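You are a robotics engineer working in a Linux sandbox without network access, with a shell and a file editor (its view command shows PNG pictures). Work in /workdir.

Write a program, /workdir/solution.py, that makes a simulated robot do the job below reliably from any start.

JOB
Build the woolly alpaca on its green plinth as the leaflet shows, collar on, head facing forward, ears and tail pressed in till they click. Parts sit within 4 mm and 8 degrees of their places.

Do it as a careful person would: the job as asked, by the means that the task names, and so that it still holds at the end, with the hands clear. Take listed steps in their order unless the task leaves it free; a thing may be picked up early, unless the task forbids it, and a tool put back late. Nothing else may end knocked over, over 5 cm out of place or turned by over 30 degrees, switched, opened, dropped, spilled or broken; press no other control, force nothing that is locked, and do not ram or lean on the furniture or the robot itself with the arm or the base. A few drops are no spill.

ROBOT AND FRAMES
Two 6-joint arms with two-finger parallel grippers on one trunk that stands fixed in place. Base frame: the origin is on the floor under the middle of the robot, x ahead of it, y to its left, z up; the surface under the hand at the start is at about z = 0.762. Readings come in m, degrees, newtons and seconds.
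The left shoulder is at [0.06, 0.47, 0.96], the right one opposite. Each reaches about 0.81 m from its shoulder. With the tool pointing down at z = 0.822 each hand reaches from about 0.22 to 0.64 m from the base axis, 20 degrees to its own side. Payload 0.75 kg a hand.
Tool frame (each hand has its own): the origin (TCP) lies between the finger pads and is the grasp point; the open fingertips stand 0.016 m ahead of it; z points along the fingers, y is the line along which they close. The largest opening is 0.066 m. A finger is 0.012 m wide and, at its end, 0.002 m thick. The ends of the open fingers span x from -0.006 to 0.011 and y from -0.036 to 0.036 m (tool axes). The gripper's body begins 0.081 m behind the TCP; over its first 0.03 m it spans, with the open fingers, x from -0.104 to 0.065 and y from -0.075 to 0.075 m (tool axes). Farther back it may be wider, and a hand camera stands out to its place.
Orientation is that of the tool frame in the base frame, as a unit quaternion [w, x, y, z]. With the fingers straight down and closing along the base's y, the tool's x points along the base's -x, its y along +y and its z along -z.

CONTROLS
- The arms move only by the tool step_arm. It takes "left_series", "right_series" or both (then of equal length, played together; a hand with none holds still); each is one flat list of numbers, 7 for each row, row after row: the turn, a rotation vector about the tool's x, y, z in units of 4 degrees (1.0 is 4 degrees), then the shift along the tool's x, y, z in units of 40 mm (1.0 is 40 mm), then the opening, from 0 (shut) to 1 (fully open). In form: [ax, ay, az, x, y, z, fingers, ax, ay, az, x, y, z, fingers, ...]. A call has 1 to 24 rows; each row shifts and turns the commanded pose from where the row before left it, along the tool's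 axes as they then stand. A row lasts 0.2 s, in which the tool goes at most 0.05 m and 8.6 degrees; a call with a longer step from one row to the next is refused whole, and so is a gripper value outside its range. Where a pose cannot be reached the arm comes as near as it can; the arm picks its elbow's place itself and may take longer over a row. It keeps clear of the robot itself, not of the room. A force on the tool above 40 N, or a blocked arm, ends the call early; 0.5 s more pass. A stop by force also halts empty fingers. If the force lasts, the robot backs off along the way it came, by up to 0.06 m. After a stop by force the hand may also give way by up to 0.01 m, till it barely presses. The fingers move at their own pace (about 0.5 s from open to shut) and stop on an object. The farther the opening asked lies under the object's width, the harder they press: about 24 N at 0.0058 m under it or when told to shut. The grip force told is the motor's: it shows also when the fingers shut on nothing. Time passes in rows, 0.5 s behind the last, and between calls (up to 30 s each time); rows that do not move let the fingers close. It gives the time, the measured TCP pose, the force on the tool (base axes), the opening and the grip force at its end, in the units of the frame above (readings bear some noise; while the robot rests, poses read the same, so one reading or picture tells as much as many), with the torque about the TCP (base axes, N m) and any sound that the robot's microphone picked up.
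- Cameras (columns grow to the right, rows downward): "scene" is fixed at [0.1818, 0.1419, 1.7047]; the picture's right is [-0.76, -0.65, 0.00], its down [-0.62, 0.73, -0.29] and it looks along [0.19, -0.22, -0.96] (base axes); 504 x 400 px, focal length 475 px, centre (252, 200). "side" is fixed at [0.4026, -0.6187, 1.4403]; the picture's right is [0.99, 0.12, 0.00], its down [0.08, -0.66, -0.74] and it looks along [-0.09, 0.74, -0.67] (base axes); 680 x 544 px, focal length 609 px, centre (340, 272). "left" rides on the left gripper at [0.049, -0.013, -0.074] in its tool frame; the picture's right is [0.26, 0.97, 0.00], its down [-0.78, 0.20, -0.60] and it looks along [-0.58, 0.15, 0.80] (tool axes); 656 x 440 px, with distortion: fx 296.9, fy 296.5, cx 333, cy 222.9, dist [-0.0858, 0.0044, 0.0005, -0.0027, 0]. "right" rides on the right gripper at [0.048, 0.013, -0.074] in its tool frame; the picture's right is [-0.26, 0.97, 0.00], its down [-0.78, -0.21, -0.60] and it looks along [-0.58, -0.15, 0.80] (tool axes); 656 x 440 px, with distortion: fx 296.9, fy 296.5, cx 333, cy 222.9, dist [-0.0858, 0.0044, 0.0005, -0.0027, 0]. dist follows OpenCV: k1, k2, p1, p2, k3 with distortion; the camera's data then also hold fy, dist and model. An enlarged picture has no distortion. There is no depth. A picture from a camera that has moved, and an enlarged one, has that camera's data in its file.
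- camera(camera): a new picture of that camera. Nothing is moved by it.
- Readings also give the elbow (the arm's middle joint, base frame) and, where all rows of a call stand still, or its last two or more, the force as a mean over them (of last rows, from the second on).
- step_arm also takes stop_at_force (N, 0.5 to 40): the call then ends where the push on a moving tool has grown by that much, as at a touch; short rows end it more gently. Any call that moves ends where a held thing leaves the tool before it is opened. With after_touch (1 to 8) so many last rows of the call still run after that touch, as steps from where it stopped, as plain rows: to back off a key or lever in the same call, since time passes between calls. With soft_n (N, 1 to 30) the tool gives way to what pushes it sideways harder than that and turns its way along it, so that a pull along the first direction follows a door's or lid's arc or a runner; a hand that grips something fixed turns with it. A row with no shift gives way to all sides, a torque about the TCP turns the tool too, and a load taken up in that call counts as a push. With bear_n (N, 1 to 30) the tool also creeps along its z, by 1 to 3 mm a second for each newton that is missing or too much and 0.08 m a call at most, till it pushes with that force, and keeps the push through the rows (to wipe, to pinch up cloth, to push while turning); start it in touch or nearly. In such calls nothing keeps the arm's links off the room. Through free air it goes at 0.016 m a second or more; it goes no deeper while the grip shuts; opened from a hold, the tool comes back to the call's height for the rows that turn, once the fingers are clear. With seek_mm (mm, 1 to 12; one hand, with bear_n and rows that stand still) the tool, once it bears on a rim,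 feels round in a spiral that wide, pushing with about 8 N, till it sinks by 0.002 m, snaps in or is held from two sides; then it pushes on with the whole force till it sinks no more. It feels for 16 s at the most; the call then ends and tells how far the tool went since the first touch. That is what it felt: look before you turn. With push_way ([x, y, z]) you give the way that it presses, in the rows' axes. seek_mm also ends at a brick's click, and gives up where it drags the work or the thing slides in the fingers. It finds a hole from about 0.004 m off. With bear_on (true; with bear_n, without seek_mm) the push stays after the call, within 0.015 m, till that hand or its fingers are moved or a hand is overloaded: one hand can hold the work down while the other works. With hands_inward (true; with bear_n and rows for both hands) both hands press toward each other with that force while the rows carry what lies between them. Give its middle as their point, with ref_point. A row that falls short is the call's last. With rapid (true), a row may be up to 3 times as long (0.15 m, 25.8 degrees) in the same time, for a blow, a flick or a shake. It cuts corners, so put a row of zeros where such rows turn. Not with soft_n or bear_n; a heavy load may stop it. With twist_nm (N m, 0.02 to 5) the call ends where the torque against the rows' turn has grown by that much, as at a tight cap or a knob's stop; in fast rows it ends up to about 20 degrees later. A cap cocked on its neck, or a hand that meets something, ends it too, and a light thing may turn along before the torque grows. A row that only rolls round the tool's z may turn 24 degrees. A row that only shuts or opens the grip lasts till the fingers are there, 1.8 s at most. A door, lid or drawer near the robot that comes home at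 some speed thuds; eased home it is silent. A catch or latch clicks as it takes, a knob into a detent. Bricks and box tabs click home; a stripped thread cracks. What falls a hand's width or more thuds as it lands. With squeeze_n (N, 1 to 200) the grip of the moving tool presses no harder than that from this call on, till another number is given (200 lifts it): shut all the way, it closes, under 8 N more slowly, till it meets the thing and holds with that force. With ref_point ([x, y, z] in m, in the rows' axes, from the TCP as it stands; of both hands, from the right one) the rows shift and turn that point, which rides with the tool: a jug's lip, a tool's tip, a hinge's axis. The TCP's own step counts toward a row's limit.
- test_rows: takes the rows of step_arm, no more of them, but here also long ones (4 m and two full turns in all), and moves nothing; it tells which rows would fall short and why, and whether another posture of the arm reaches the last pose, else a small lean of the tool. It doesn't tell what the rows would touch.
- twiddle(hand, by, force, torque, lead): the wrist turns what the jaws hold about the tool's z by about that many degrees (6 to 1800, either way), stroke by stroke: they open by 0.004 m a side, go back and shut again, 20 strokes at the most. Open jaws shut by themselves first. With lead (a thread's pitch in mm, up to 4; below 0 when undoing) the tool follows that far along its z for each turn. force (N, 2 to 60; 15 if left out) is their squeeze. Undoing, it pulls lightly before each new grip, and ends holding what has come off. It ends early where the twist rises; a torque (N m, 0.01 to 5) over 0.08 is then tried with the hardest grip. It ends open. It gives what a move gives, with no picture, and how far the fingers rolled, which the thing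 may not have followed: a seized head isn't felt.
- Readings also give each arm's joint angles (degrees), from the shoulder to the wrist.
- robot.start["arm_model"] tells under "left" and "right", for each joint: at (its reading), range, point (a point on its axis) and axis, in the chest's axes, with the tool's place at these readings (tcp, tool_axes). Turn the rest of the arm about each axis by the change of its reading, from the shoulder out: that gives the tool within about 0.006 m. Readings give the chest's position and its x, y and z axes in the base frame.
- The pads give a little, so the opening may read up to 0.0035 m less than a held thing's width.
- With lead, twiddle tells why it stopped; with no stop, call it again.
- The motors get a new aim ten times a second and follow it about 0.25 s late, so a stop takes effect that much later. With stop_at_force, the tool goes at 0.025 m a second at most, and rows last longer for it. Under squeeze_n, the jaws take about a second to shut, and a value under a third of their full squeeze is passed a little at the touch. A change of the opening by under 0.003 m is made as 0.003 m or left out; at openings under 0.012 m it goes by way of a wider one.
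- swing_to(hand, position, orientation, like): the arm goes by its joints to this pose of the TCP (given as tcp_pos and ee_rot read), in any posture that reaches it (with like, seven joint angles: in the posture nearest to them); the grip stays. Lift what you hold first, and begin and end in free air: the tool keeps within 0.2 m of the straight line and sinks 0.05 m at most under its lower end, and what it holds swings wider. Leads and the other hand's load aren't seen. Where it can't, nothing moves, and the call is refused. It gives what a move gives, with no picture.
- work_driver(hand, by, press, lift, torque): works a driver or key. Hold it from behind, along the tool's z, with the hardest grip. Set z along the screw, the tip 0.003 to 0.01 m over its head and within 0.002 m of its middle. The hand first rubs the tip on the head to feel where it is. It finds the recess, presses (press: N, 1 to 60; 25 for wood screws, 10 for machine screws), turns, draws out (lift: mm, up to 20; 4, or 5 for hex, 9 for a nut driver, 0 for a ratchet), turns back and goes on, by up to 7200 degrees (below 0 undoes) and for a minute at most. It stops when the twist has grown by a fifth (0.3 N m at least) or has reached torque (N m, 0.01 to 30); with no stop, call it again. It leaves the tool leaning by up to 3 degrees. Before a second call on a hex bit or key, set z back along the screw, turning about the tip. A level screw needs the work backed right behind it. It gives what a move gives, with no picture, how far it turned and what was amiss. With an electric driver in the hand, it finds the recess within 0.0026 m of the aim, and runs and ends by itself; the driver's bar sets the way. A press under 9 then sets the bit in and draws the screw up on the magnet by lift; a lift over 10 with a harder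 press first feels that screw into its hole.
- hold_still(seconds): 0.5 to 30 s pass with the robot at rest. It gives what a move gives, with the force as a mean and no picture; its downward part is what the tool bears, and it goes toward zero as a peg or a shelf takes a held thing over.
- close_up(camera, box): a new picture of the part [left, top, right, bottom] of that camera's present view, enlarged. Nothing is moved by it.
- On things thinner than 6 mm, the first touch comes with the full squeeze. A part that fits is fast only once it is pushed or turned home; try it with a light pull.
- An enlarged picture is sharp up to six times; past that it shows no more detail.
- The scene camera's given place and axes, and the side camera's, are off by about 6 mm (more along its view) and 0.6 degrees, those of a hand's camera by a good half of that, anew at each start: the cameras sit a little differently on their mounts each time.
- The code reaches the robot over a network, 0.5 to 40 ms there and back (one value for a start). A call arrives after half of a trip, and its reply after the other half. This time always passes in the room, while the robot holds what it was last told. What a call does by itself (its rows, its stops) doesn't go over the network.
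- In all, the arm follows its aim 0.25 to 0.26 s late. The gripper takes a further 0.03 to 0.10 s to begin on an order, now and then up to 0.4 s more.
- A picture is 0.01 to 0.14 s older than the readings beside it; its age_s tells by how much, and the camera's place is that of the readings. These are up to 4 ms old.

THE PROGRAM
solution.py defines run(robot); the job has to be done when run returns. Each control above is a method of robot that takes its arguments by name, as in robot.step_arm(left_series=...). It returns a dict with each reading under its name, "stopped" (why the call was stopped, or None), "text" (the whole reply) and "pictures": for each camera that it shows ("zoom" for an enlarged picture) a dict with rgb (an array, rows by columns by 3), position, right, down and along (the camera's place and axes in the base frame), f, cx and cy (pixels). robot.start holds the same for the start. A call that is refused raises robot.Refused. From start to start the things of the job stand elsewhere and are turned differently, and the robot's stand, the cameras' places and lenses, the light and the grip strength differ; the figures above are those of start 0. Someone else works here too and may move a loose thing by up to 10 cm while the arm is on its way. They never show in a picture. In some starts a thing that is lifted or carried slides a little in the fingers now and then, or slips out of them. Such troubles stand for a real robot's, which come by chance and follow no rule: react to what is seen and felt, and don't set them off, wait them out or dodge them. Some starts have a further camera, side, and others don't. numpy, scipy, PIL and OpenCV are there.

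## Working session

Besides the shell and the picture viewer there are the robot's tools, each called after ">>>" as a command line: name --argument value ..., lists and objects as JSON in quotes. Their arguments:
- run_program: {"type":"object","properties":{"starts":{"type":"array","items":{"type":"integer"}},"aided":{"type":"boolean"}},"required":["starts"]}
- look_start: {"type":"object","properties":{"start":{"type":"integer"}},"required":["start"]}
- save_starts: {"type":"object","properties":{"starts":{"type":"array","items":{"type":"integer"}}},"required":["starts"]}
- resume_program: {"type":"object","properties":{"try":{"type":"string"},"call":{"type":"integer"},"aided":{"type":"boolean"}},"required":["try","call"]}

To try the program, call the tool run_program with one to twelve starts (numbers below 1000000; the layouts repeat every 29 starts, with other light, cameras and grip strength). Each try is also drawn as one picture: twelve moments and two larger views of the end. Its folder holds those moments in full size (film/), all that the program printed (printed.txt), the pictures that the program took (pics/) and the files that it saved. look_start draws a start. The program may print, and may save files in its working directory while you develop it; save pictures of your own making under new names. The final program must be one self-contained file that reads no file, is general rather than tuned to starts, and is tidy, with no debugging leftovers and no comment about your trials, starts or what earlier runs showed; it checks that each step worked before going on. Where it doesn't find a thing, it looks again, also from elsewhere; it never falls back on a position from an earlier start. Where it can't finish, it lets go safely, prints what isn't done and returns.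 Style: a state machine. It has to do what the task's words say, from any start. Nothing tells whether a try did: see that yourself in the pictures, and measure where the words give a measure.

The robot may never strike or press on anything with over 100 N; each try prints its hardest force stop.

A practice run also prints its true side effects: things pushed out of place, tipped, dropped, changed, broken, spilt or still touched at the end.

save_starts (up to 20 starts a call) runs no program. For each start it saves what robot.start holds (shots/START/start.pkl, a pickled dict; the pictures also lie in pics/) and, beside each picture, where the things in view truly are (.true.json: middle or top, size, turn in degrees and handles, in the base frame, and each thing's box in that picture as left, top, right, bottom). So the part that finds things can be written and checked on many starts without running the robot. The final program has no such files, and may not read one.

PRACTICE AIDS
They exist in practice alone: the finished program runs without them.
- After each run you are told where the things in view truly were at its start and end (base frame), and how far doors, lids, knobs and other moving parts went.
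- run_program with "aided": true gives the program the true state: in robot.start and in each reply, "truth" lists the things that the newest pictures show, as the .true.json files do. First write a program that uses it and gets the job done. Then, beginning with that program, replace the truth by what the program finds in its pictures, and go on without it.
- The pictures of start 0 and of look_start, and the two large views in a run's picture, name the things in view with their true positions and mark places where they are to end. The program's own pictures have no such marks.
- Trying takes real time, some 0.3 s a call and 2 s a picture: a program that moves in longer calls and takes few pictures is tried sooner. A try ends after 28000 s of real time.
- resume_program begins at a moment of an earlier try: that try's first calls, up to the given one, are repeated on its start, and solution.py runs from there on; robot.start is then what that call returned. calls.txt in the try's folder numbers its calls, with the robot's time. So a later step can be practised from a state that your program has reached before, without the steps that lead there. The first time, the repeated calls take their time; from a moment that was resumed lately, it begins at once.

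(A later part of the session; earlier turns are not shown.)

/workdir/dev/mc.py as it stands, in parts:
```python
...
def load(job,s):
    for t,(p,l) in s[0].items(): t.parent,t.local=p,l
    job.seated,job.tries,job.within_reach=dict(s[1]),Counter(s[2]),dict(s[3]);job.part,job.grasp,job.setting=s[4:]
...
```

```bash
cd /workdir; cat src/e_plan.py
```

```text
# ----------------------------------------------------------------------------------------------
# Planning: grasps, ways through the air, and places to watch from
# ----------------------------------------------------------------------------------------------

STAND = Frame("stand", shape=Shape().boxes((700, 60, 172, -620, 620), (838, 60, 172, -620, 620)))
ROOM = 0.03
TIP_CORNERS = np.array([(x, y, 16.0) for x in (-1.5, 8.7) for y in (-1, 1)]) * MM
SHUT_TIPS = np.vstack([tip.cloud(4.5) for tip, _ in FINGER_SHAPES.values()])
FOLDED = np.radians([(-35, -43, 0, 0, 0, 0), (0, 0, 124, 0, 0, 0)])
TILTS = np.arange(-105, 106, 7.5) * DEG

Hold = namedtuple("Hold", "pose grip width")
Grasp = namedtuple("Grasp", "arm hold opening angles hover")
Setting = namedtuple("Setting", "seat turn opening angles hover")
TABLE = Frame("table")


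@lru_cache(maxsize=64)
def hand_points(palm, opening):
    """Points on a hand (tool frame), and the room that each wants around it."""
    parts = [(palm.cloud(15), 7 * MM)]
    for side, (tip, root) in FINGER_SHAPES.items():
        offset = np.array([0, side * opening / 2, 0])
        parts += [(tip.cloud(4.5) + offset, 0.0), (root.cloud(10) + offset, 2.5 * MM)]
    return np.vstack([p for p, _ in parts]), np.concatenate([np.full(len(p), room) for p, room in parts])


def clearance(arm, angles, opening, solids, load=None, tips=True):
    """The room left around the arm at these readings; load is points of a held part in the tool frame."""
    points, wanted = hand_points(arm.tool.shape, round(opening, 3))
    if load is not None:
        points, wanted = np.vstack([points, load]), np.concatenate([wanted, np.zeros(len(load))])
    _, fore, tool, _ = arm.linkage.links(angles + arm.linkage.errors)
    forearm = apply(arm.shoulder.local @ fore, FOREARM_SHAPE.cloud(35))
    points = np.vstack([apply(arm.shoulder.local @ tool @ arm.tool.local, points), forearm])
    wanted = np.concatenate([wanted, np.full(len(forearm), 10 * MM)])
    height = points[:, 2] - TABLE_Z - wanted
    if not tips:
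        height = height[wanted > 0]
    return min((solids.distances(points, ROOM + 10 * MM) - wanted).min(), height.min(), ROOM)


def posture_cost(angles):
    """Grows toward the stretched arm, the straight wrist and the far-rolled forearm."""
    _, _, elbow, roll, pitch, spin = np.abs(angles) / DEG
    if elbow < 23 or pitch < 9 or spin > 168:
        return math.inf
    return (max(50 - elbow, 0) / 20) ** 2 + (max(28 - pitch, 0) / 13) ** 2 + (roll / 75) ** 2 + 0.3 * (spin / 180) ** 2


def best_posture(arm, T):
    """The cost and the readings of the best posture for T; those in which the arm has failed before cost more."""
    options = [(posture_cost(q) + 1.5 * sum(np.abs(q - failed).max() < 12 * DEG for failed in arm.failures), q)
               for q in arm.postures(T)]
    return min(options, key=lambda pair: pair[0], default=(math.inf, None))


def crowding(room):
    return math.inf if room < 0.6 * MM else 3 * max(1 - room / (7 * MM), 0) ** 2


def way_out(arm, T, angles, opening, solids, least, load=None, way=UP):
    """The least room on the straight way out from T, and the readings where the hand is well clear."""
    room, hover = ROOM, None
    for rise in np.arange(0, least + 0.065, 0.011):
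        angles = arm.posture_near(shifted(T, rise * way), angles)
        if angles is None or angles[2] < 17 * DEG:
            break
        here = clearance(arm, angles, opening, solids, load if rise >= least else None, tips=rise > 0)
        room = min(room, here)
        if room < -2.5 * MM:
            break
        if rise >= least:
            hover = angles
            if here > 14 * MM:
                break
    return (room, hover) if hover is not None else (-math.inf, None)


def seat_pose(seat, turn=0.0):
    return seat.base.world @ seat.local @ pose(rot_z(turn))


def lowest_tip(T, width):
    """How high above the table the lower of the fingertips is, opened around something that wide."""
    return apply(T, TIP_CORNERS * (1, (width / 2 + 5), 1))[:, 2].min() - TABLE_Z


def make_hold(place, R, grip, width, depth, least=2.0):
    """The hold, with the tool turned by R, of a part that is at the place; None if the table keeps the fingertips
    from reaching the least depth."""
    grip, downward = np.array(grip) * MM, -(place[:3, :3] @ R)[2, 2]
    spare = lowest_tip(place @ pose(R, grip - R @ FINGERTIP), width) - 1.5 * MM
    depth = min(depth * MM, spare / max(downward, 0.05))
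    if depth < least * MM or downward < -0.1:
        return None
    return Hold(pose(R, grip - R @ (FINGERTIP - (0.12 * depth, 0, depth))), grip, width)


def tilt_cost(handling, tilt):
    return ((abs(tilt) / DEG - handling.tilt) / 30) ** 2 + min(max(-tilt / (20 * DEG), 0), 1.5)


def usual_holds(part):
    """The holds in which a part is set into the alpaca: cost, a key for those that are alike there, and hold."""
    handling, upward = HANDLING[part.name], part.world[2, :3]
    spins = [(k * 2 * math.pi / handling.spins, 0.0) for k in range(handling.spins)]
    if handling.spins > 4 and abs(upward[2]) < 0.8:
        spins = [(heading(upward) + side + lean * DEG, (lean / 12) ** 2)
                 for side in (0, math.pi) for lean in (0, 10, -10, 20, -20, 30, -30)]
    for (spin, lean_cost), tilt in itertools.product(spins, TILTS):
        hold = make_hold(part.world, rot_z(spin) @ rot_y(-tilt) @ DOWN, handling.grip, handling.width, handling.depth)
        if hold:
            yield tilt_cost(handling, tilt) + lean_cost, (tilt, spin * (handling.turns <= 4)), hold


def moving_holds(part):
    """The holds in which a part can be moved about on the table, likewise."""
    R = part.world[:3, :3]
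    found = [(0.3 * cost + max(1 + (R @ hold.pose[:3, 2])[2], 0), hold) for cost, _, hold in usual_holds(part)]
    level = rot_z(heading(R[2]) * (part.name in ROUND + ("neck",) and abs(R[2, 2]) < 0.98))
    for (grip, width, line), side in itertools.product(OTHER_PINCHES.get(part.name, ()), (1, -1)):
        closing, depth = side * level @ line, HANDLING[part.name].depth
        down = unit((R[2] @ closing) * closing - R[2])
        for tilt in np.arange(-48, 49, 6) * DEG if abs(R[2] @ closing) < 0.5 else ():
            turned = np.c_[cross(closing, down), closing, down] @ rot_y(tilt)
            hold = make_hold(part.world, turned, level @ grip, width, depth, 0.5)
            found.append((2.2 + tilt ** 2 + 2 * closing[2] ** 2 + 3 * (R[2] @ closing) ** 2 + 3 / width, hold))
    return [(cost, key, hold) for key, (cost, hold) in enumerate(found) if hold]


def righting_rolls(part):
    """For a body or head that has rolled over: how it is stood on an edge, to fall a quarter turn toward upright."""
    upward = part.world[2, :3]
    if part.name not in ("body", "head") or abs(upward[1]) < 0.7 and upward[2] > -0.7:
        return []
    return [125, -125] if upward[2] <= -0.7 else [math.copysign(35, upward[1])]


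def toppled(part):
    """The rest into which a part falls that stands on an edge."""
    T, corners = part.world, apply(part.world, part.shape.corners)
    roll, edge = math.atan2(T[2, 1], T[2, 2]), corners[np.argmin(corners[:, 2])]
    fall = wrap(roll, math.pi / 2)
    spot = edge + rot_exp(-fall * T[:3, 0]) @ (apply(T, hub(part)) - edge)
    return resting(part, (roll - fall) / DEG, 0, heading(T[:3, 0]), spot)


class Planner:
    """Weighs the ways to take one part and set it into a seat, among things that stand still.
    With leeway it makes do with that much less room than usual; with less than none, its grasps have some to spare."""

    def __init__(self, part, things, arms, leeway=0.0):
        self.part, self.handling, self.arms, self.leeway = part, HANDLING[part.name], arms, leeway
        self.held = any(arm.held is part for arm in arms)
        self.others, self.grasps = [t for t in things if t is not part], {}
        self.around, self.all = Solids(self.others + [STAND]), Solids(self.others + [STAND, part])

    def try_grasp(self, arm, hold, angles):
        best, T = (math.inf, None), self.part.world @ hold.pose
        for gap in (11, 7, 4.5, 2.5):
            opening = min((hold.width + 2 * gap) * MM, FULL_OPENING)
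            floor = crowding(gap * MM + self.leeway) + 0.02 * (11 - gap)
            if floor >= best[0]:
                break
            room, hover = way_out(arm, T, angles, opening, self.all, 0.03)
            cost = max(crowding(room + self.leeway), floor)
            if cost < best[0]:
                best = cost, Grasp(arm, hold, opening, angles, hover)
        return best

    def tool_for(self, hold, seat, turn):
        """Where the tool lets go of the part; one that has shifted in the fingers may be let go a little high."""
        return shifted(seat_pose(seat, turn) @ hold.pose, self.held * (6 if seat.base is TABLE else 2.5) * MM * UP)

    def try_setting(self, arm, hold, seat, turn, angles):
        best, T = (math.inf, None), self.tool_for(hold, seat, turn)
        load = apply(inverse(hold.pose), self.part.shape.cloud(6))
        least = 0.02 if seat.base is TABLE else (self.handling.travel + 8) * MM
        for gap in (5, 2.5):
            opening = min((hold.width + 2 * gap) * MM, FULL_OPENING)
            room, hover = way_out(arm, T, angles, opening, self.around, least, load)
            if seat.name == "edge":
                room = min(room, way_out(arm, T, angles, opening, self.around, 0.04, way=-T[:3, 2])[0])
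            cost = crowding(room + max(self.leeway, 0)) + 0.15 * (5 - gap)
            if cost < best[0]:
                best = cost, Setting(seat, turn, opening, angles, hover)
            if room > 5 * MM:
                break
        return best

    def turns(self, arm, hold, seats):
        """The reachable ways to have the part in a seat, with their postures' costs."""
        found = []
        for seat, turn in itertools.product(seats, np.arange(self.handling.turns) * 2 * math.pi / self.handling.turns):
            T = self.tool_for(hold, seat, turn)
            cost, angles = best_posture(arm, T)
            spare = lowest_tip(T, hold.width) if cost < 8 else 0
            if spare > 0:
                found.append((cost + self.held * max(2 - spare / (3.5 * MM), 0), seat, turn, angles))
        return sorted(found, key=lambda option: option[0])

    def setting(self, arm, hold, seats, limit=math.inf):
        """The cost and the best setting of the part held so."""
        best = limit, None
        for cost, seat, turn, angles in self.turns(arm, hold, seats):
            if cost >= best[0]:
                break
            extra, setting = self.try_setting(arm, hold, seat, turn, angles)
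            if cost + extra < best[0]:
                best = cost + extra, setting
        return best

    def reachable(self, holds):
        """The holds that an arm reaches, cheapest first."""
        found = []
        for (wish, key, hold), arm in itertools.product(holds, self.arms):
            cost, angles = best_posture(arm, self.part.world @ hold.pose)
            if cost < 8:
                found.append((0.6 * cost + wish, arm, key, hold, angles))
        return sorted(found, key=lambda option: option[0])

    def plan(self, holds, seats, limit):
        """The cost, grasp and setting of the best way; the last two are None if none is under the limit."""
        best, least = (limit, None, None), {}
        for cost, arm, key, hold, angles in holds:
            if cost + least.get((arm, key), 0) >= best[0]:
                continue
            if (arm, id(hold)) not in self.grasps:
                self.grasps[arm, id(hold)] = self.try_grasp(arm, hold, angles)
            extra, grasp = self.grasps[arm, id(hold)]
            if cost + extra + least.get((arm, key), 0) < best[0]:
                least[arm, key], setting = self.setting(arm, hold, seats, best[0] - cost - extra)
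                if setting:
                    best = cost + extra + least[arm, key], grasp, setting
        return best

    def direct(self, seats, limit=12.0):
        self.grasps = {}
        return self.plan(self.reachable(usual_holds(self.part)), seats, limit)

    def easiest(self, limit):
        """The cost of the easiest way to lift the part, or the limit."""
        for cost, arm, _, hold, angles in self.reachable(moving_holds(self.part)):
            if cost < limit:
                limit = min(limit, cost + self.try_grasp(arm, hold, angles)[0])
        return limit

    def suitable(self, seats):
        """The holds that suit a seat wherever the part lies now: cost, arm and hold."""
        found, handling = [], self.handling
        for arm, tilt in itertools.product(self.arms, TILTS[::2]):
            for spin in (0, math.pi):
                hold = make_hold(pose(p=2 * UP), rot_z(spin) @ rot_y(-tilt) @ DOWN, *handling[:2], handling.depth)
                if hold and (spin == 0 or handling.turns == 1):
                    cost = tilt_cost(handling, tilt)
                    cost += self.setting(arm, hold, seats, 8 - cost)[0]
                if hold and cost < 7.99:
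                    found.append((cost, arm, hold))
        return found

    def put_down(self, arm, hold, spots):
        """A setting on the table for the part as it is held, in its usual rest if that can be."""
        for roll, pitch, _ in RESTS[self.part.name]:
            seats = [Seat("table", TABLE, resting(self.part, roll, pitch, yaw * DEG, spot))
                     for _, spot in spots for yaw in range(0, 360, 30)]
            for k in range(0, len(seats), 12):
                setting = self.setting(arm, hold, seats[k:k + 12], 8)[1]
                if setting:
                    return setting
        return None

    def onward(self, place, suitable):
        """The cost of taking the part on from the place in one of the suitable holds."""
        planner = Planner(Frame(self.part.name, place, shape=self.part.shape), self.others, self.arms, self.leeway)
        ways, best = [], math.inf
        for wish, arm, hold in suitable:
            lowered = make_hold(place, hold.pose[:3, :3], *self.handling[:2], self.handling.depth)
            if lowered and (place @ hold.pose)[2, 2] < -0.65:
                cost, angles = best_posture(arm, place @ lowered.pose)
                ways.append((wish + 0.6 * cost, arm, lowered, angles))
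        for cost, arm, hold, angles in sorted(ways, key=lambda way: way[0])[:6]:
            if cost < min(best, 8):
                best = min(best, cost + planner.try_grasp(arm, hold, angles)[0])
        return best

    def detour(self, seats, spots, later=None):
        """The best way to set the part down at one of the spots, so that it can go on to a seat from there:
        now, or among the things that a later planner knows."""
        later = later or self
        suitable, stops = later.suitable(seats), []
        for (spot_cost, spot), yaw in itertools.product(spots, np.arange(0, 360, 15) * DEG):
            place = resting(self.part, *RESTS[self.part.name][0][:2], yaw, spot)
            cost = spot_cost + (later.onward(place, suitable) if seats else 0)
            edges = [Seat("edge", TABLE, resting(self.part, roll, 0, yaw, spot)) for roll in righting_rolls(self.part)]
            stops += [(min(cost, spot_cost + 4), seat) for seat in edges] or [(cost, Seat("table", TABLE, place))]
        self.grasps = {}
        holds, best = self.reachable(moving_holds(self.part)), (16.0, None, None)
        for onward, seat in sorted(stops, key=lambda pair: pair[0])[:300 if righting_rolls(self.part) else 60]:
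            if 1.5 * onward < best[0] - 0.7:
                cost, grasp, setting = self.plan(holds, [seat], best[0] - 0.7 - 1.5 * onward)
                best = (cost + 1.5 * onward, grasp, setting) if grasp else best
        return best


class Shover(Planner):
    """Weighs the ways to push a part that no grasp reaches, with shut fingertips, to where there is more room."""

    def crowded(self, shift):
        """How hemmed in the part is once it is shifted so: by anything beside it, and by tall things nearby."""
        points, spot = apply(self.part.world, self.part.shape.cloud(6)) + shift, middle(self.part) + shift
        return (4 - self.around.distances(points, 0.02).min() / 0.01
                - self.around.distances((spot + 0.11 * UP)[None], 0.1)[0] / 0.05)

    def slides(self, way):
        """The lengths by which the part can slide that way, amid the kit and no nearer to anything than it is."""
        points = apply(self.part.world, self.part.shape.cloud(4))
        least = self.around.distances(points, 3 * MM).min() - MM
        kit = [middle(t)[:2] for t in self.others + [self.part] if t.name in HANDLING or t.name in FLAT]
        kit = np.array(kit + [(0.26, 0.0), (0.58, 0.28)])
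        for length in np.arange(0.015, 0.11, 0.015):
            spot = (middle(self.part) + length * way)[:2]
            if ((spot < kit.min(0) - MM).any() or (spot > kit.max(0) + MM).any()
                    or self.around.distances(points + length * way, 3 * MM).min() < least):
                return
            yield length

    def over_middle(self, R):
        """The shut hand, turned by R, with its fingertips at the part's middle and just above what that lies on."""
        floor = max(apply(self.part.world, self.part.shape.corners)[:, 2].min(), TABLE_Z)
        return pose(R, (*(middle(self.part) - R @ FINGERTIP)[:2], floor + 2.5 * MM - (SHUT_TIPS @ R[2]).min()))

    def behind(self, T, way):
        """T drawn back against the way till it is just clear of the part, and how far from their ends the fingers
        then touch it."""
        backs = np.arange(np.linalg.norm(np.ptp(self.part.shape.corners, axis=0)) / 2 + 0.03, 0, -0.002)
        points = apply(T, SHUT_TIPS) - backs[:, None, None] * way
        gaps = Solids([self.part]).distances(points.reshape(-1, 3), 4 * MM).reshape(points.shape[:2])
        first = np.argmax(gaps.min(1) < 3 * MM)
        return shifted(T, -(backs[first] + 2 * MM) * way), FINGERTIP[2] - SHUT_TIPS[np.argmin(gaps[first]), 2]

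    def pushes(self, hands, way):
        """For each length that the part can be pushed that way, the least cost and its grasp."""
        lengths, found = list(self.slides(way)), {}
        for wish, arm, T, aside in hands if lengths else ():
            if wish >= found.get(lengths[-1], (math.inf,))[0]:
                break
            T, touch = self.behind(shifted(T, aside * cross(UP, way)), way)
            cost, angles = best_posture(arm, T)
            if cost > 8 or touch > 0.025:
                continue
            room, hover = way_out(arm, T, angles, 0, self.all, 0.03)
            grasp = Grasp(arm, Hold(inverse(self.part.world) @ T, hub(self.part) / MM, 0), 0.0, angles, hover)
            for length in lengths if room + self.leeway > 0 else ():
                onward = arm.posture_near(shifted(T, (length + 4 * MM) * way), angles)
                if onward is None or posture_cost(onward) > 8:
                    break
                room = min(room, clearance(arm, onward, 0, self.around, tips=False))
                cost = wish + (touch / 0.015) ** 2 + crowding(room + self.leeway)
                if cost < found.get(length, (math.inf,))[0]:
                    found[length] = cost, grasp
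        return found

    def shove(self):
        """The cost, grasp and setting of the best push; the last two are None if no push gives more room."""
        hands, options, best = [], [], (math.inf, None, None)
        leans = [(0, 0)] + list(itertools.product(range(15, 76, 15), range(0, 360, 30)))
        for (lean, bearing), spin, arm in itertools.product(leans, range(0, 360, 30), self.arms):
            T = self.over_middle(rot_z(bearing * DEG) @ rot_y(lean * DEG) @ rot_z(spin * DEG) @ DOWN)
            cost, angles = best_posture(arm, T)
            if cost < 4 and clearance(arm, angles, 0, self.around, tips=False) > -0.012:
                hands += [(0.6 * cost + (lean / 70) ** 2 + abs(aside) / 4, arm, T, aside * MM) for aside in (0, 5, -5)]
        hands.sort(key=lambda hand: hand[0])
        for way in (rot_z(a * DEG)[:, 0] for a in range(0, 360, 15)):
            options += [(0.5 * cost + self.crowded(length * way) + 15 * length, length * way, grasp)
                        for length, (cost, grasp) in self.pushes(hands, way).items()]
        for cost, shift, grasp in sorted(options, key=lambda option: option[0])[:40]:
            if cost < best[0]:
                pushed = Frame(self.part.name, shifted(self.part.world, shift), shape=self.part.shape)
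                taking = Planner(pushed, self.others, self.arms, -MM).easiest(7)
                if cost + taking < best[0] and (taking < 7 or self.crowded(shift) < self.crowded(0) - 0.2):
                    best = cost + taking, grasp, Setting(Seat("shove", TABLE, pushed.local), 0, 0.0, grasp.angles, None)
        return best


def way_room(arm, path, solids, load):
    """By how much the path has more room than it should: 2 cm, or less where it nears a tight end."""
    dense = np.vstack([np.linspace(a, b, 2 + int(np.abs((b - a) * (1, 1, 1, 0.4, 0.5, 0.25)).max() / (2.5 * DEG)))
                       for a, b in zip(path, path[1:])])
    places = np.array([arm.pose_at(q)[:3, 3] for q in dense])
    gone = np.concatenate([[0], np.cumsum(np.linalg.norm(np.diff(places, axis=0), axis=1))])
    first, last = (clearance(arm, q, arm.width, solids, load) for q in (path[0], path[-1]))
    wanted = np.minimum(np.minimum(first + 0.12 * gone, last + 0.12 * (gone[-1] - gone)) - 2.5 * MM, 0.02)
    worst = ROOM
    for angles, need in zip(dense, wanted):
        worst = min(worst, clearance(arm, angles, arm.width, solids, load) - need)
        if worst < -0.025:
            break
    return worst


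def find_way(arm, goal, solids, load=None):
    """A path of readings to the goal, over things if need be, and its spare room."""
    start, halfway = arm.angles, (arm.angles + goal) / 2
    paths = [[goal]]
    for shoulder, elbow, waist in ((-5, 2, 0), (-11, 7, 0), (-18, 15, 0), (-16, 4, 0), (-28, 26, 0), (-28, 12, 0),
                                   (-30, 30, -15), (-42, 38, -8), (-50, 36, -20)):
        lift = np.radians([waist, shoulder, elbow, 0, 0, 0])
        vias = ([halfway], [0.8 * start + 0.2 * goal], [0.2 * start + 0.8 * goal], [start, goal])
        paths += [[np.clip(q + lift, np.minimum(q, FOLDED[0]), np.maximum(q, FOLDED[1])) for q in via] + [goal]
                  for via in vias]
    best = None, -math.inf
    for path in paths:
        room = way_room(arm, [start] + path, solids, load)
        if room > best[1]:
            best = path, room
        if room >= 0:
            break
    return best


def viewing_pose(arm, target, bearing, elevation, distance, roll=0.0):
    """The tool's pose that has the target in the clear part of its camera's picture, seen along the bearing."""
    sight = rot_z(bearing) @ rot_y(elevation) @ np.array([1.0, 0, 0])
    frame = rot_z(bearing) @ rot_y(elevation - math.pi / 2) @ DOWN @ rot_z(roll)
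    mount = arm.camera.local
    R = frame @ rot_between(mount[:3, :3] @ unit((0, -0.36, 1)), UP)
    return pose(R, target - distance * sight - R @ mount[:3, 3])
```

```bash
cd /workdir; cat dev/sh.py; python3 dev/sh.py 31_144:694,695,714,715,733,802; awk -F'[][]' '$2>=690 && $2<=717' runs/031_start144/trace.txt | cut -c1-200
```

```text
import sys,glob,cv2,numpy as np,os
def sheet(ims,cols,w=500,h=400,out='/workdir/m.png',labels=None):
    T=[]
    for k,i in enumerate(ims):
        s=min(w/i.shape[1],h/i.shape[0]);i=cv2.resize(i,None,fx=s,fy=s,interpolation=cv2.INTER_AREA if s<1 else cv2.INTER_CUBIC)[:h,:w]
        t=np.zeros((h,w,3),np.uint8);t[:i.shape[0],:i.shape[1]]=i
        if labels: cv2.putText(t,str(labels[k]),(3,13),0,0.5,(0,255,255),1,cv2.LINE_AA)
        T.append(t)
    while len(T)%cols:T.append(T[0]*0)
    cv2.imwrite(out,np.vstack([np.hstack(T[r:r+cols]) for r in range(0,len(T),cols)]))
# usage: sh.py 014_start4:375,376 014_start19:...
ims=[];L=[]
if os.path.exists("/workdir/m.png"): os.remove("/workdir/m.png")
for a in sys.argv[1:]:
    d,ns=a.split(':');r,s=d.split('_')
    for n in ns.split(','):
        ims.append(cv2.imread(f'/workdir/runs/{int(r):03d}_start{s}/ov/{int(n):04d}.jpg'));L.append(s+':'+n)
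c=1 if len(ims)==1 else 2 if len(ims)<=4 else 3
w={1:1100,2:656,3:500}[c]
sheet(ims,c,w,int(w*.68),labels=L)
[691] study [690, 691] *head=0.85 [-0.  0. -0.  0. -0.  0.] [-0.3 -0.8 -0.4 -0.1 -0.2  0.1] 0.1s
[692]   n None [ 1.1 -1.  -3.6] -> [0.4 2.1 9.1 1.2 0.3 0.6] F [1. 2. 2.] h 9.9
[693]   n None [0.4 2.1 9.1] -> [ 0.5  0.8 -0.9  0.3  0.4 -0.2] F [2. 6. 0.] h 19.9
[693] settle True 2 [ 1.1 -1.  -3.6] -> [ 0.5  0.8 -0.9  0.3  0.4 -0.2]
[695] study [694, 695] *head=0.82 [ 0.  0. -0.  0. -0.  0.] [-0.1 -0.1 -0.5  0.3  0.3  0.1] 0.1s
[696]   n None [ 0.9  0.7 -3.8] -> [-0.5 -0.9 -2.1 -0.4  0.5 -0.1] F [-2. -8. -1.] h 17.1
[697]   n None [-0.5 -0.9 -2.1] -> [ 0.4  1.   3.7  0.7 -0.1  0.1] F [1. 4. 1.] h 11.3
[698]   n None [0.4 1.  3.7] -> [ 0.7 -0.4 -7.4 -0.5  0.1 -0.2] F [-1. -3. -2.] h 22.4
[699]   n None [ 0.7 -0.4 -7.4] -> [-1.5 -0.9  3.5  0.1  0.4 -0.3] F [ 4. 10.  0.] h 11.5
[700]   n None [-1.5 -0.9  3.5] -> [-0.5 -1.   1.   0.1  0.1 -0.5] F [-3. -7. -2.] h 14.0
[701]   n None [-0.5 -1.   1. ] -> [  0.5  -0.1 -10.9  -1.1   0.5   0.4] F [-2. -4. -1.] h 25.9
[702]   n None [  0.5  -0.1 -10.9] -> [-0.2  0.8 14.3  1.2 -0.1 -0.1] F [-0. -2. -1.] h 0.7
[703]   n None [-0.2  0.8 14.3] -> [  0.   -0.  -17.7  -1.2   0.6  -0. ] F [-3. -6. -0.] h 32.7
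[703] settle False 8 [ 0.9  0.7 -3.8] -> [  0.   -0.  -17.7  -1.2   0.6  -0. ]
[703] == INSERT
[704]   n 0.01 [ 0.  -0.  -2.2] -> [-0.6 -0.7  4.4 -0.3  0.4 -0. ] F [1. 2. 1.] h 26.1
[705]   n 0.01 [-0.6 -0.7 -2.2] -> [-0.2  1.  14.   1.6 -0.4 -0.1] F [ 3.  8. -1.] h 9.9
[706]   n 0.01 [-0.2  1.  -2.2] -> [-0.8  0.2  4.1  0.4 -0.1 -0.2] F [ 4. 10.  0.] h 3.6
[707]   n 0.01 [-0.8  0.2 -4. ] -> [-1.5  0.9 -0.7  0.   0.3  0.1] F [3. 8. 3.] h 0.3
[707] == RELEASE
[708] grip 44.00 44.40
[709]   n 0 [0. 0. 7.] -> [-0.1  0.   4.   0.2 -0.  -0. ] F [-3. -8. -0.]
[710]   n 0 [-0.1  0.   7. ] -> [-0.1 -0.1  0.7  0.1 -0.   0. ] F [-3. -8. -2.]
[711]   n 0 [-0.1 -0.1  4.7] -> [0.1 0.2 2.9 0.1 0.  0.1] F [-4. -8. -1.]
[712]   n 0 [0.1 0.2 2.9] -> [-1.  -0.6 -0.7 -0.2  0.3 -0.4] F [ 3.  5. -1.]
[713] == CHECK
[715] study [714, 715] *head=0.83 [ 0.7 -0.   0.   0.   0.   0.2] [ 1.9 -0.5  0.2  0.4  0.6 -0.1] 0.1s
[715] RESULT head True [1.2 0.  0.2] 0.76 click False misses 0
[715] == CHOOSE
[715] PLAN ear right to table [497.  56. 768.] tilt -120 open 27 w 5 12.1s
[715] == REACH
[717] travel right [37. 43. 78. 36. 33. 98.] err [ 0.   0.   0.6  1.2 -0.4 -1.1] 0.7s
```

View /workdir/m.png

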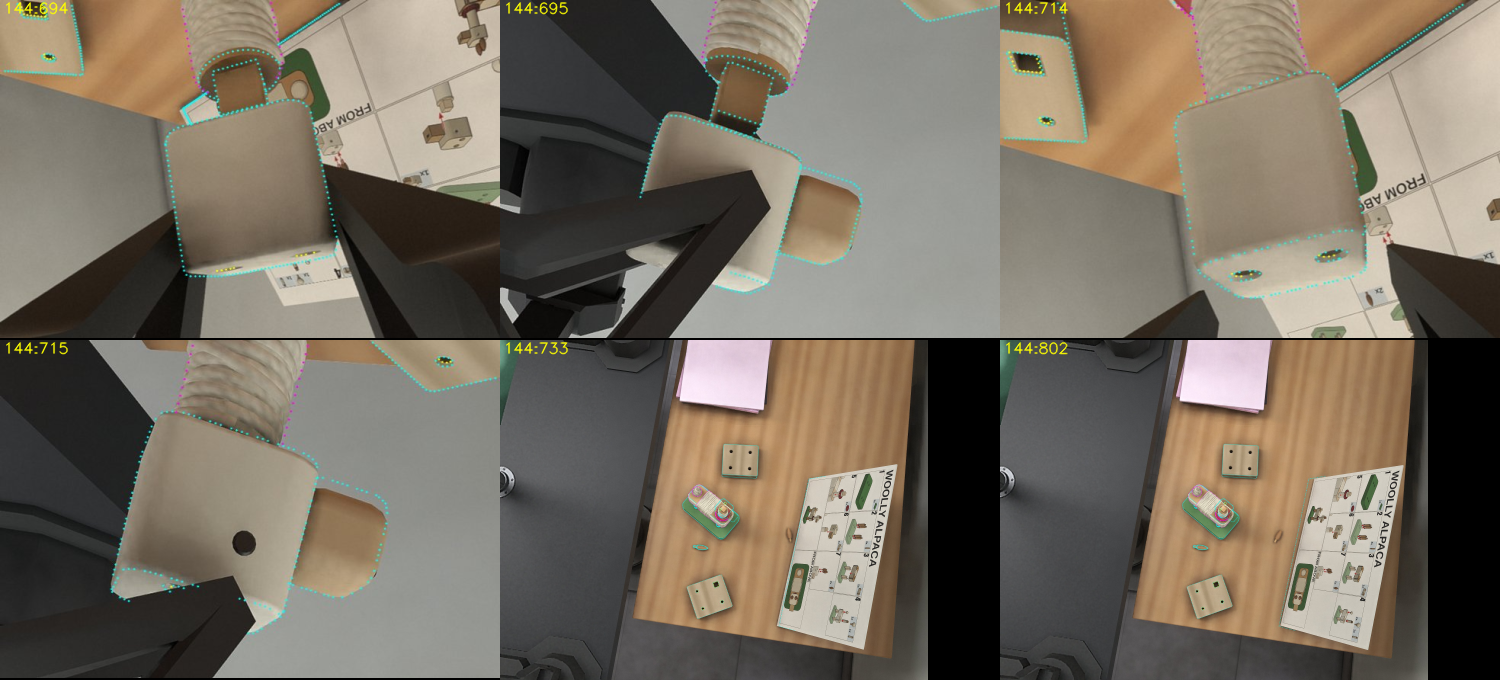

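```bash
cd /workdir; ls runs/031_start144/pics | sed -n '1,5p'; python3 - <<'E'
import cv2,numpy as np,pickle
d='runs/031_start144/'
def raw(n):
    s=pickle.load(open(d+'ov/%04d.pkl'%n,'rb'))
    return cv2.imdecode(s['shots'][0][2],1)
a=raw(733);print(a.shape)
h,w=a.shape[:2]
ims=[a[int(h*.35):int(h*.7),int(w*.35):int(w*.75)],raw(718),raw(735),raw(751),raw(753),raw(788)]
T=[cv2.resize(i,(500,340)) for i in ims]
cv2.imwrite('m.png',np.vstack([np.hstack(T[:3]),np.hstack(T[3:])]))
L=pickle.load(open(d+'log.pkl','rb'))
for i in range(712,721):
    n,k,r=L[i];print(i+1,n,[ (a,len(b)//7) for a,b in k.items() if 'series' in a],r.get('right_tcp_pos'),r.get('right_joint angles'),r.get('right_gripper_width'),r.get('left_tcp_pos'))
E
```

```text
000_left.json
000_left.png
000_right.json
000_right.png
000_scene.json
(1600, 2016, 3)
713 step_arm [('right_series', 4)] [0.4021, -0.0055, 0.9803] [67.1, 58.0, 0.0, 20.7, -43.7, 103.7, 89.4] 0.0444 [0.454, 0.0951, 1.0175]
714 close_up [] None None None None
715 close_up [] None None None None
716 step_arm [('right_series', 24)] [0.5026, -0.0614, 0.8535] [36.6, 38.4, 0.0, 80.9, 36.7, 32.6, 98.0] 0.0326 [0.4538, 0.0947, 1.0164]
717 step_arm [('right_series', 2)] [0.503, -0.0604, 0.8167] [36.6, 43.2, 0.0, 78.9, 37.3, 32.6, 97.3] 0.0326 [0.454, 0.0946, 1.016]
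718 close_up [] None None None None
719 step_arm [('left_series', 20)] [0.5036, -0.06, 0.8166] [36.6, 43.3, 0.0, 78.7, 37.1, 32.7, 97.3] 0.0326 [0.2024, 0.499, 1.0825]
720 step_arm [('right_series', 18)] [0.2052, -0.5019, 1.0841] [-12.9, -40.0, 0.0, 119.3, 0.4, 100.4, -12.7] 0.0326 [0.2015, 0.499, 1.082]
721 camera [] None None None None
```

View /workdir/m.png

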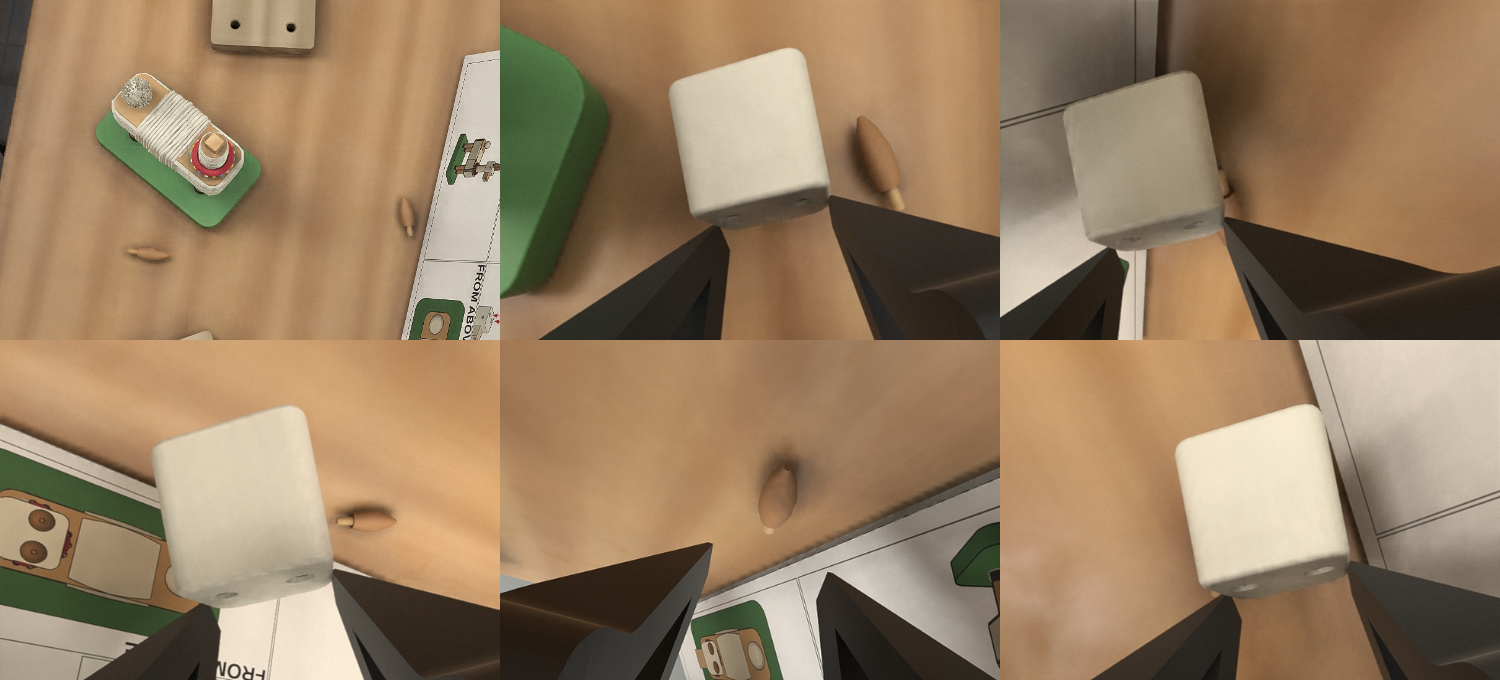

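```bash
cd /workdir; cat src/d_arm.py
```

```text
# ----------------------------------------------------------------------------------------------
# The arms
# ----------------------------------------------------------------------------------------------

UPPER_ARM, FOREARM, WRIST_TO_TCP = np.array([0.05955, 0.0, 0.3]), 0.3, 0.1997
LOWEST = np.radians([-175, -104, 2, -175, -105, -175])
HIGHEST = np.radians([175, 70, 178, 175, 126, 175])
DOWN = np.diag([-1.0, 1.0, -1.0])
FULL_OPENING = 0.066
FINGERTIP = np.array([3.5, 0.0, 16.0]) * MM

STIFFNESS = np.array([60.0, 330.0, 220.0, 80.0, 100.0, 12.0])
UNMODELLED = spread(0.5, 0.13)


def finger_shapes(side):
    slices = [(16, -1.5, 8.7, 0, 1.6), (-30, -21.5, 17, 3.7, 24.5), (-47, -29, 28, 5, 27.5), (-69, -22, 16, 6, 26)]
    slices = [(z, x0, x1, side * y0, side * y1) for z, x0, x1, y0, y1 in slices]
    return Shape().boxes(*slices[:2]), Shape().boxes(*slices[1:])


def palm_shape(side):
    blocks = [(-94, -69, -22, 16, -76, 76), (-200, -90, -36, 24, -30, 30), (-140, -92, -120, -66, -23, 23),
              (-140, -116, -66, -36, -20, 20), (-100, -78, 16, 62, 13 * side - 13, 13 * side + 13)]
    shape = Shape()
    for low, high, *span in blocks:
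        shape.boxes((low, *span), (high, *span))
    return shape


FINGER_SHAPES = {side: finger_shapes(side) for side in (1, -1)}
FOREARM_SHAPE = Shape().boxes((-25, -25, 25, -38, 38), (150, -25, 25, -38, 38)).boxes(
    (150, -36, 36, -40, 40), (322, -36, 36, -40, 40))
UPPER_ARM_SHAPE = Shape().boxes((0, -25, 25, -50, 50), (310, -25, 70, -45, 45))


class Linkage(Frame):
    """From an arm's shoulder to its TCP. Its unknowns are the errors of the six joint readings."""

    def __init__(self, side, shoulder):
        super().__init__("linkage", parent=shoulder)
        self.side, self.reading, self.errors = side, np.zeros(6), np.zeros(6)

    def links(self, angles):
        """The upper arm's, forearm's and TCP's poses from the shoulder, and the joints' axes."""
        a, b, c, d, e, f = angles
        upper = rot_z(self.side * a) @ rot_y(b)
        fore = upper @ rot_y(c)
        rolled = fore @ rot_z(self.side * d)
        tool = rolled @ rot_y(e) @ rot_z(self.side * f)
        elbow = upper @ UPPER_ARM
        tcp = elbow + FOREARM * fore[:, 2] + WRIST_TO_TCP * tool[:, 2]
        axes = self.side * UP, upper[:, 1], upper[:, 1], self.side * fore[:, 2], rolled[:, 1], self.side * tool[:, 2]
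        return pose(upper), pose(rolled, elbow), pose(tool, tcp), np.array(axes)

    def tcp(self, angles):
        return self.links(angles)[2]

    def jacobian(self, angles):
        """The TCP's twist for each joint, in the shoulder's axes."""
        _, fore, tool, axes = self.links(angles)
        pivots = np.array([(0, 0, 0), (0, 0, 0), fore[:3, 3]] + [tool[:3, 3] - WRIST_TO_TCP * tool[:3, 2]] * 3)
        return np.vstack([np.cross(axes, tool[:3, 3] - pivots).T, axes.T])

    def solutions(self, T):
        """The joint angles, elbow up, that put the TCP at T from the shoulder."""
        wrist = T[:3, 3] - WRIST_TO_TCP * T[:3, 2]
        upper, kink = norm(UPPER_ARM), math.atan2(UPPER_ARM[0], UPPER_ARM[2])
        cosine = (wrist @ wrist - upper ** 2 - FOREARM ** 2) / (2 * upper * FOREARM)
        if abs(cosine) > 1:
            return []
        bend, waist = math.acos(cosine), heading(wrist)
        lean = (math.atan2(math.hypot(wrist[0], wrist[1]), wrist[2]) - kink
                - math.atan2(FOREARM * math.sin(bend), upper + FOREARM * cosine))
        M = (rot_z(waist) @ rot_y(lean + bend + kink)).T @ T[:3, :3]
        pitch = math.atan2(math.hypot(M[0, 2], M[1, 2]), M[2, 2])
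        return [np.array([self.side * waist, lean, bend + kink, self.side * math.atan2(k * M[1, 2], k * M[0, 2]),
                          k * pitch, self.side * math.atan2(k * M[2, 1], -k * M[2, 0])]) for k in (1, -1)]

    def state(self):
        return self.errors

    def displace(self, state, change):
        self.errors = state + change
        self.local = self.tcp(self.reading + self.errors)

    def change_from(self, state):
        return self.errors - state

    def lever(self, point):
        return super().lever(point) @ self.jacobian(self.reading + self.errors)


class Drive:
    """How the joints trail their commands: they sag under the arm's weight, and turn only once the command has
    crossed a slack that friction leaves. What the commands are truly off by is learnt from every free move."""

    def __init__(self, linkage):
        self.linkage, self.trim = linkage, np.zeros(12)
        self.covariance = np.diag(np.radians([0] * 6 + [0.06] * 6 + [0.03, 0.1, 0.06, 0.03, 0.04, 0.03]) ** 2)
        self.command = None

    def lose_track(self, angles):
        self.command = angles - self.lag(angles)[0]
        self.covariance[:6] = self.covariance[:, :6] = 0
        self.covariance[:6, :6] = spread(5, 0.8, self.linkage.tcp(angles)[:3, 3])

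    def lag(self, angles):
        """The joints' sag, and half their slack."""
        _, fore, tool, axes = self.linkage.links(angles)
        elbow, wrist = fore[:3, 3], tool[:3, 3] - WRIST_TO_TCP * tool[:3, 2]
        hand = wrist + 0.1 * tool[:3, 2]
        levers = elbow + wrist + hand, wrist + hand - 2 * elbow, hand - wrist, hand - wrist
        loads = np.array([0, *(cross(UP, lever) @ axis for lever, axis in zip(levers, axes[1:])), 0])
        sag = loads * (0, 0.89, 0.68, 4.6, 2.6, 0)
        slack = 0.117, max(0.315 + 0.45 * loads[1], 0.4), 0.39, 0.106, 0.175, 0.1
        return np.radians(sag) + self.trim[:6], np.maximum(np.radians(slack) + self.trim[6:], 0.03 * DEG)

    def lead(self, angles, ways):
        """The command under which joints that turn these ways (1, -1, or 0 for still) read these angles."""
        sag, slack = self.lag(angles)
        return angles - sag + ways * slack

    def urge(self, angles, ways):
        """The further lead for joints that stick, so that they already trail these ways by more than their slack."""
        sag, slack = self.lag(angles)
        return ways * np.clip(ways * (self.command + sag - angles) - slack - 0.1 * DEG, 0, 0.5 * DEG)

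    def scatter(self, angles):
        """The covariance of what each move adds to the joints' aim by chance."""
        back = np.linalg.pinv(self.linkage.jacobian(angles), 0.01)
        return back @ spread(0.6, 0.13) @ back.T + np.diag(np.radians([0.05, 0.08, 0.1, 0.05, 0.05, 0.05]) ** 2)

    def best_step(self, angles, lever, wanted):
        """The joints' step that brings lever @ step nearest to what is wanted; joints left still add no scatter."""
        scatter, best = 0.6 * self.scatter(angles), (math.inf, None)
        for free in map(np.array, itertools.product((0, 1), repeat=6)):
            used = lever * free
            step = np.linalg.solve(used.T @ used + 1e-3 * np.eye(6), used.T @ wanted)
            cost = norm(used @ step - wanted) ** 2 + np.trace(used @ scatter @ used.T)
            best = min(best, (cost, step), key=lambda pair: pair[0])
        return best[1]

    def learn(self, angles, ways, travel):
        """Takes in where a free move, travel radians long, has ended, with the joints last turning these ways."""
        self.covariance[6:12, 6:12] += np.eye(6) * (0.01 * DEG) ** 2 * (1 + min(travel / DEG, 60))
        sag, slack = self.lag(angles)
        behind = self.command + sag - angles
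        ways = np.where((ways == 0) & (np.abs(behind) > slack), np.sign(behind), ways)
        offset = np.eye(6)
        offset[:3, 3:] = -skew(self.linkage.tcp(angles)[:3, 3])
        offset = np.linalg.pinv(self.linkage.jacobian(angles), 0.01) @ offset
        turned = ways != 0
        H, surprise = np.hstack([offset, np.eye(6), -np.diag(ways)])[turned], (ways * slack - behind)[turned]
        S = H @ self.covariance @ H.T + self.scatter(angles)[np.ix_(turned, turned)]
        S += np.diag(np.maximum(surprise ** 2 - 5 * np.diag(S), 0))
        gain = self.covariance @ H.T @ np.linalg.inv(S)
        self.covariance -= gain @ S @ gain.T
        self.command, self.trim = self.command + offset @ gain[:6] @ surprise, self.trim + gain[6:] @ surprise


class Halted(Exception):
    """A move was cut short, or there is no way to make it."""


def camera_pose(picture):
    left, _, right = np.linalg.svd(np.array([picture["right"], picture["down"], picture["along"]]).T)
    return pose(left @ right, picture["position"])


class Arm:
    """One arm: where it truly is, what it was told, and how to get it somewhere despite its friction."""

    def __init__(self, robot, hand, belief):
        self.robot, self.hand, self.belief = robot, hand, belief
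        side = 1 if hand == "right" else -1
        self.origin = np.array([0.06, -0.47 * side, 0.96])
        self.shoulder = Frame("shoulder", pose(p=self.origin))
        self.linkage = Linkage(side, self.shoulder)
        self.tool = Frame("tool", parent=self.linkage, shape=palm_shape(side))
        self.fingers = [Frame("finger", parent=self.tool, shape=s) for k in (1, -1) for s in FINGER_SHAPES[k]]
        self.upper = Frame("upper arm", parent=self.shoulder, shape=UPPER_ARM_SHAPE)
        self.fore = Frame("forearm", parent=self.shoulder, shape=FOREARM_SHAPE)
        self.limbs = [self.tool, self.upper, self.fore] + self.fingers
        belief.restart(self.shoulder, spread(2.5, (0.35, 0.35, 0.05)))
        belief.restart(self.linkage, np.diag(np.radians([1.2, 0.7, 0.7, 2.2, 1.4, 1.8]) ** 2))
        belief.restart(self.tool, UNMODELLED)
        self.width = self.opening = FULL_OPENING
        self.held, self.clicked, self.failures = None, False, []
        self.read(robot.start)
        self.drive = Drive(self.linkage)
        self.drive.lose_track(self.angles)
        self.lens = {k: v for k, v in robot.start["pictures"][hand].items() if k != "rgb"}
        self.size = robot.start["pictures"][hand]["rgb"].shape[1::-1]
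        self.mount = inverse(self.told_pose(self.angles)) @ camera_pose(self.lens)
        self.camera = Frame(hand, self.mount, self.tool)
        along = np.concatenate([self.mount[:3, 2] * 5 * MM, np.zeros(3)])
        belief.restart(self.camera, spread(2.5, 0.4) + np.outer(along, along))

    @property
    def angles(self):
        return self.linkage.reading

    def told_pose(self, angles):
        return shifted(self.linkage.tcp(angles), self.origin)

    def pose_at(self, angles):
        """Where the tool truly is when the joints read these angles."""
        return self.shoulder.local @ self.linkage.tcp(angles + self.linkage.errors) @ self.tool.local

    def postures(self, T):
        """The readings, within the joints' ranges, that put the tool truly at T."""
        local = inverse(self.shoulder.local) @ T @ inverse(self.tool.local)
        found = [q - self.linkage.errors for q in self.linkage.solutions(local)]
        return [q for q in found if (q > LOWEST + 2.5 * DEG).all() and (q < HIGHEST - 2.5 * DEG).all()]

    def posture_near(self, T, angles):
        """The readings for T that continue from the angles, or None."""
        found = [q for q in self.postures(T) if np.abs(q - angles).max() < 70 * DEG]
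        return min(found, key=lambda q: norm(q - angles), default=None)

    def refine(self, angles, twist):
        """Rounded angles, made to agree with a finer reading of the TCP's position or pose."""
        jacobian = self.linkage.jacobian(angles)[:len(twist)]
        noise = np.diag(np.array([0.05 * MM] * 3 + [0.02 * DEG] * 3)[:len(twist)] / (0.05 * DEG)) ** 2
        return angles + jacobian.T @ np.linalg.solve(jacobian @ jacobian.T + noise, twist)

    def take_angles(self, angles):
        keep = math.exp(-norm(angles - self.angles) / (50 * DEG))
        self.belief.fade(self.tool, keep, (1.005 - keep ** 2) * UNMODELLED)
        self.tool.local = nudged(np.eye(4), keep * twist_between(np.eye(4), self.tool.local))
        self.set_angles(angles)

    def set_angles(self, angles):
        self.linkage.reading = angles
        self.linkage.displace(self.linkage.errors, 0)
        self.upper.local, self.fore.local = self.linkage.links(angles + self.linkage.errors)[:2]

    def read(self, reply):
        angles = np.radians(np.delete(reply[self.hand + "_joint angles"], 2))
        self.take_angles(self.refine(angles, np.array(reply[self.hand + "_tcp_pos"]) - self.told_pose(angles)[:3, 3]))
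        self.width = reply[self.hand + "_gripper_width"]
        self.clicked |= any(sound in str(reply.get("heard")) for sound in ("click", "snap"))
        for finger, side in zip(self.fingers, (1, 1, -1, -1)):
            finger.local = pose(p=(0, side * self.width / 2, 0))

    def read_picture(self, picture):
        told = camera_pose(picture) @ inverse(self.mount)
        self.take_angles(self.refine(self.angles, twist_between(self.told_pose(self.angles), told)))

    def send(self, commands):
        """Plays the joint commands, each in as few rows as it can take."""
        rows, reached = [], []
        for start, end in zip([self.drive.command] + commands, commands):
            twist = twist_between(self.linkage.tcp(start), self.linkage.tcp(end))
            length = max(norm(twist[:3]) / 0.047, norm(twist[3:]) / (8.1 * DEG), np.abs(end - start).max() / (14 * DEG))
            steps = np.linspace(start, end, 2 + int(length))
            poses = [self.linkage.tcp(q) for q in steps]
            rows += [[*(rot_log(A[:3, :3].T @ B[:3, :3]) / (4 * DEG)), *(apply(inverse(A), B[:3, 3]) / 0.04),
                      self.opening / FULL_OPENING] for A, B in zip(poses, poses[1:])]
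            reached += list(steps[1:])
        for k in range(0, len(rows), 24):
            reply = self.robot.step_arm(**{self.hand + "_series": [float(v) for row in rows[k:k + 24] for v in row]})
            self.read(reply)
            last = reached[k:k + 24][-1]
            self.drive.command = min([last] + self.linkage.solutions(self.linkage.tcp(last)),
                                     key=lambda q: norm(q - self.angles))
            if reply["stopped"] or any("out of reach" in key for key in reply):
                self.drive.lose_track(self.angles)
                raise Halted(reply["stopped"] or "out of reach")

    def pace(self, corners, speed):
        """Readings along the corners, speed metres apart at the most, easing off toward the end."""
        dense = np.vstack([np.linspace(a, b, 2 + int(np.abs(b - a).max() / (4 * DEG)))[:-1]
                           for a, b in zip(corners, corners[1:])] + [corners[-1]])
        poses = [self.linkage.tcp(q) for q in dense]
        twists = np.array([twist_between(A, B) for A, B in zip(poses, poses[1:])])
        effort = np.max([np.linalg.norm(twists[:, :3], axis=1) / speed,
                         np.linalg.norm(twists[:, 3:], axis=1) / (7.6 * DEG),
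                         np.abs(np.diff(dense, axis=0)).max(1) / (10 * DEG)], axis=0)
        marks = np.concatenate([[0], np.cumsum(effort + 1e-9)])
        steps = [0.0, 0.5] + [1.0] * max(math.ceil(marks[-1] - 1.4), 0) + [0.6, 0.3]
        when = np.cumsum(steps) * marks[-1] / sum(steps)
        return np.array([np.interp(when, marks, column) for column in dense.T]).T

    def follow(self, path, speed=0.044):
        """Goes through free air along the path of readings."""
        points = self.pace([self.angles] + path, speed)
        steps = np.diff(points, axis=0)
        ways = np.sign(steps) * (np.abs(steps) > 0.01 * DEG)
        self.send([self.drive.lead(points[0], 0.7 * ways[0])] + list(map(self.drive.lead, points[1:], ways)))
        steady = (ways[-1] == ways[-2]) & (np.abs(points[-1] - points[-3]) > 0.4 * DEG)
        self.drive.learn(self.angles, ways[-1] * steady, norm(points[-1] - points[0]))

    def line(self, shift, speed=0.03):
        """Carries the tool straight by the shift, as far as the arm reaches."""
        path, T = [self.angles], self.tool.world
        for share in np.linspace(0, 1, 2 + int(norm(shift) / 0.02))[1:]:
            angles = self.posture_near(shifted(T, share * shift), path[-1])
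            if angles is None:
                break
            path.append(angles)
        self.follow(path, speed)

    def grip(self, opening):
        self.opening = min(opening, FULL_OPENING)
        self.send([self.drive.command])

    def miss(self, goal, point):
        """The twist about the point (tool frame) that would take the tool to the goal."""
        return np.concatenate([apply(goal, point) - apply(self.tool.world, point),
                               twist_between(self.tool.world, goal)[3:]])

    def nudge(self, goal, point, push=None):
        """One short move of the point (tool frame) toward its place. Where it may touch something, push is given:
        with how many newtons it is to press down besides, or zero."""
        before, miss = self.angles, self.miss(goal, point)
        jacobian = self.linkage.lever(apply(self.tool.world, point))
        weights = 1 / np.array([0.5 * MM, 0.5 * MM, 0.8 * MM, 0.6 * DEG, 0.6 * DEG, 0.8 * DEG])
        step = self.drive.best_step(before, weights[:, None] * jacobian, weights * miss)
        if norm(step) > 3 * DEG:
            target = self.posture_near(goal, before)
            step = step * 3 * DEG / norm(step) if target is None else target - before
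        more = -push * jacobian[2] / STIFFNESS if push else self.drive.urge(before, np.sign(step))
        self.send([self.drive.lead(before + step, np.sign(step)) + more])
        if push is None:
            moved = self.angles - before
            self.drive.learn(self.angles, np.sign(moved) * (np.abs(moved) > 0.1 * DEG), norm(moved))

    def settle(self, goal, point, tolerance, stride=0.012, tries=8, push=None):
        """Brings the point (tool frame) to its place, sinking by at most stride a move; tells if it got there."""
        for _ in range(tries + int(max(-self.miss(goal, point)[2], 0) / stride)):
            miss = self.miss(goal, point)
            if norm(miss[:2]) < tolerance and abs(miss[2]) < 1.5 * tolerance and norm(miss[3:]) < 1.2 * DEG:
                return True
            sink = stride if norm(miss[:2]) < max(4 * tolerance, 3 * MM) else 0
            self.nudge(shifted(goal, max(-miss[2] - sink, 0) * UP), point, push)
            if min(sink, -miss[2]) > 7 * MM and self.miss(goal, point)[2] - miss[2] < 1.5 * MM:
                raise Halted("something is in the way")
        return norm(self.miss(goal, point)[:3]) < 2.5 * tolerance

    def rise(self, height, stride):
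        """Draws the fingertips straight up in short moves, out of what they may touch."""
        start = self.tool.world
        for _ in range(3 + int(height / stride)):
            risen = -self.miss(start, FINGERTIP)[2]
            if risen > height - MM:
                break
            self.nudge(shifted(start, min(risen + stride, height) * UP), FINGERTIP, 0)
```

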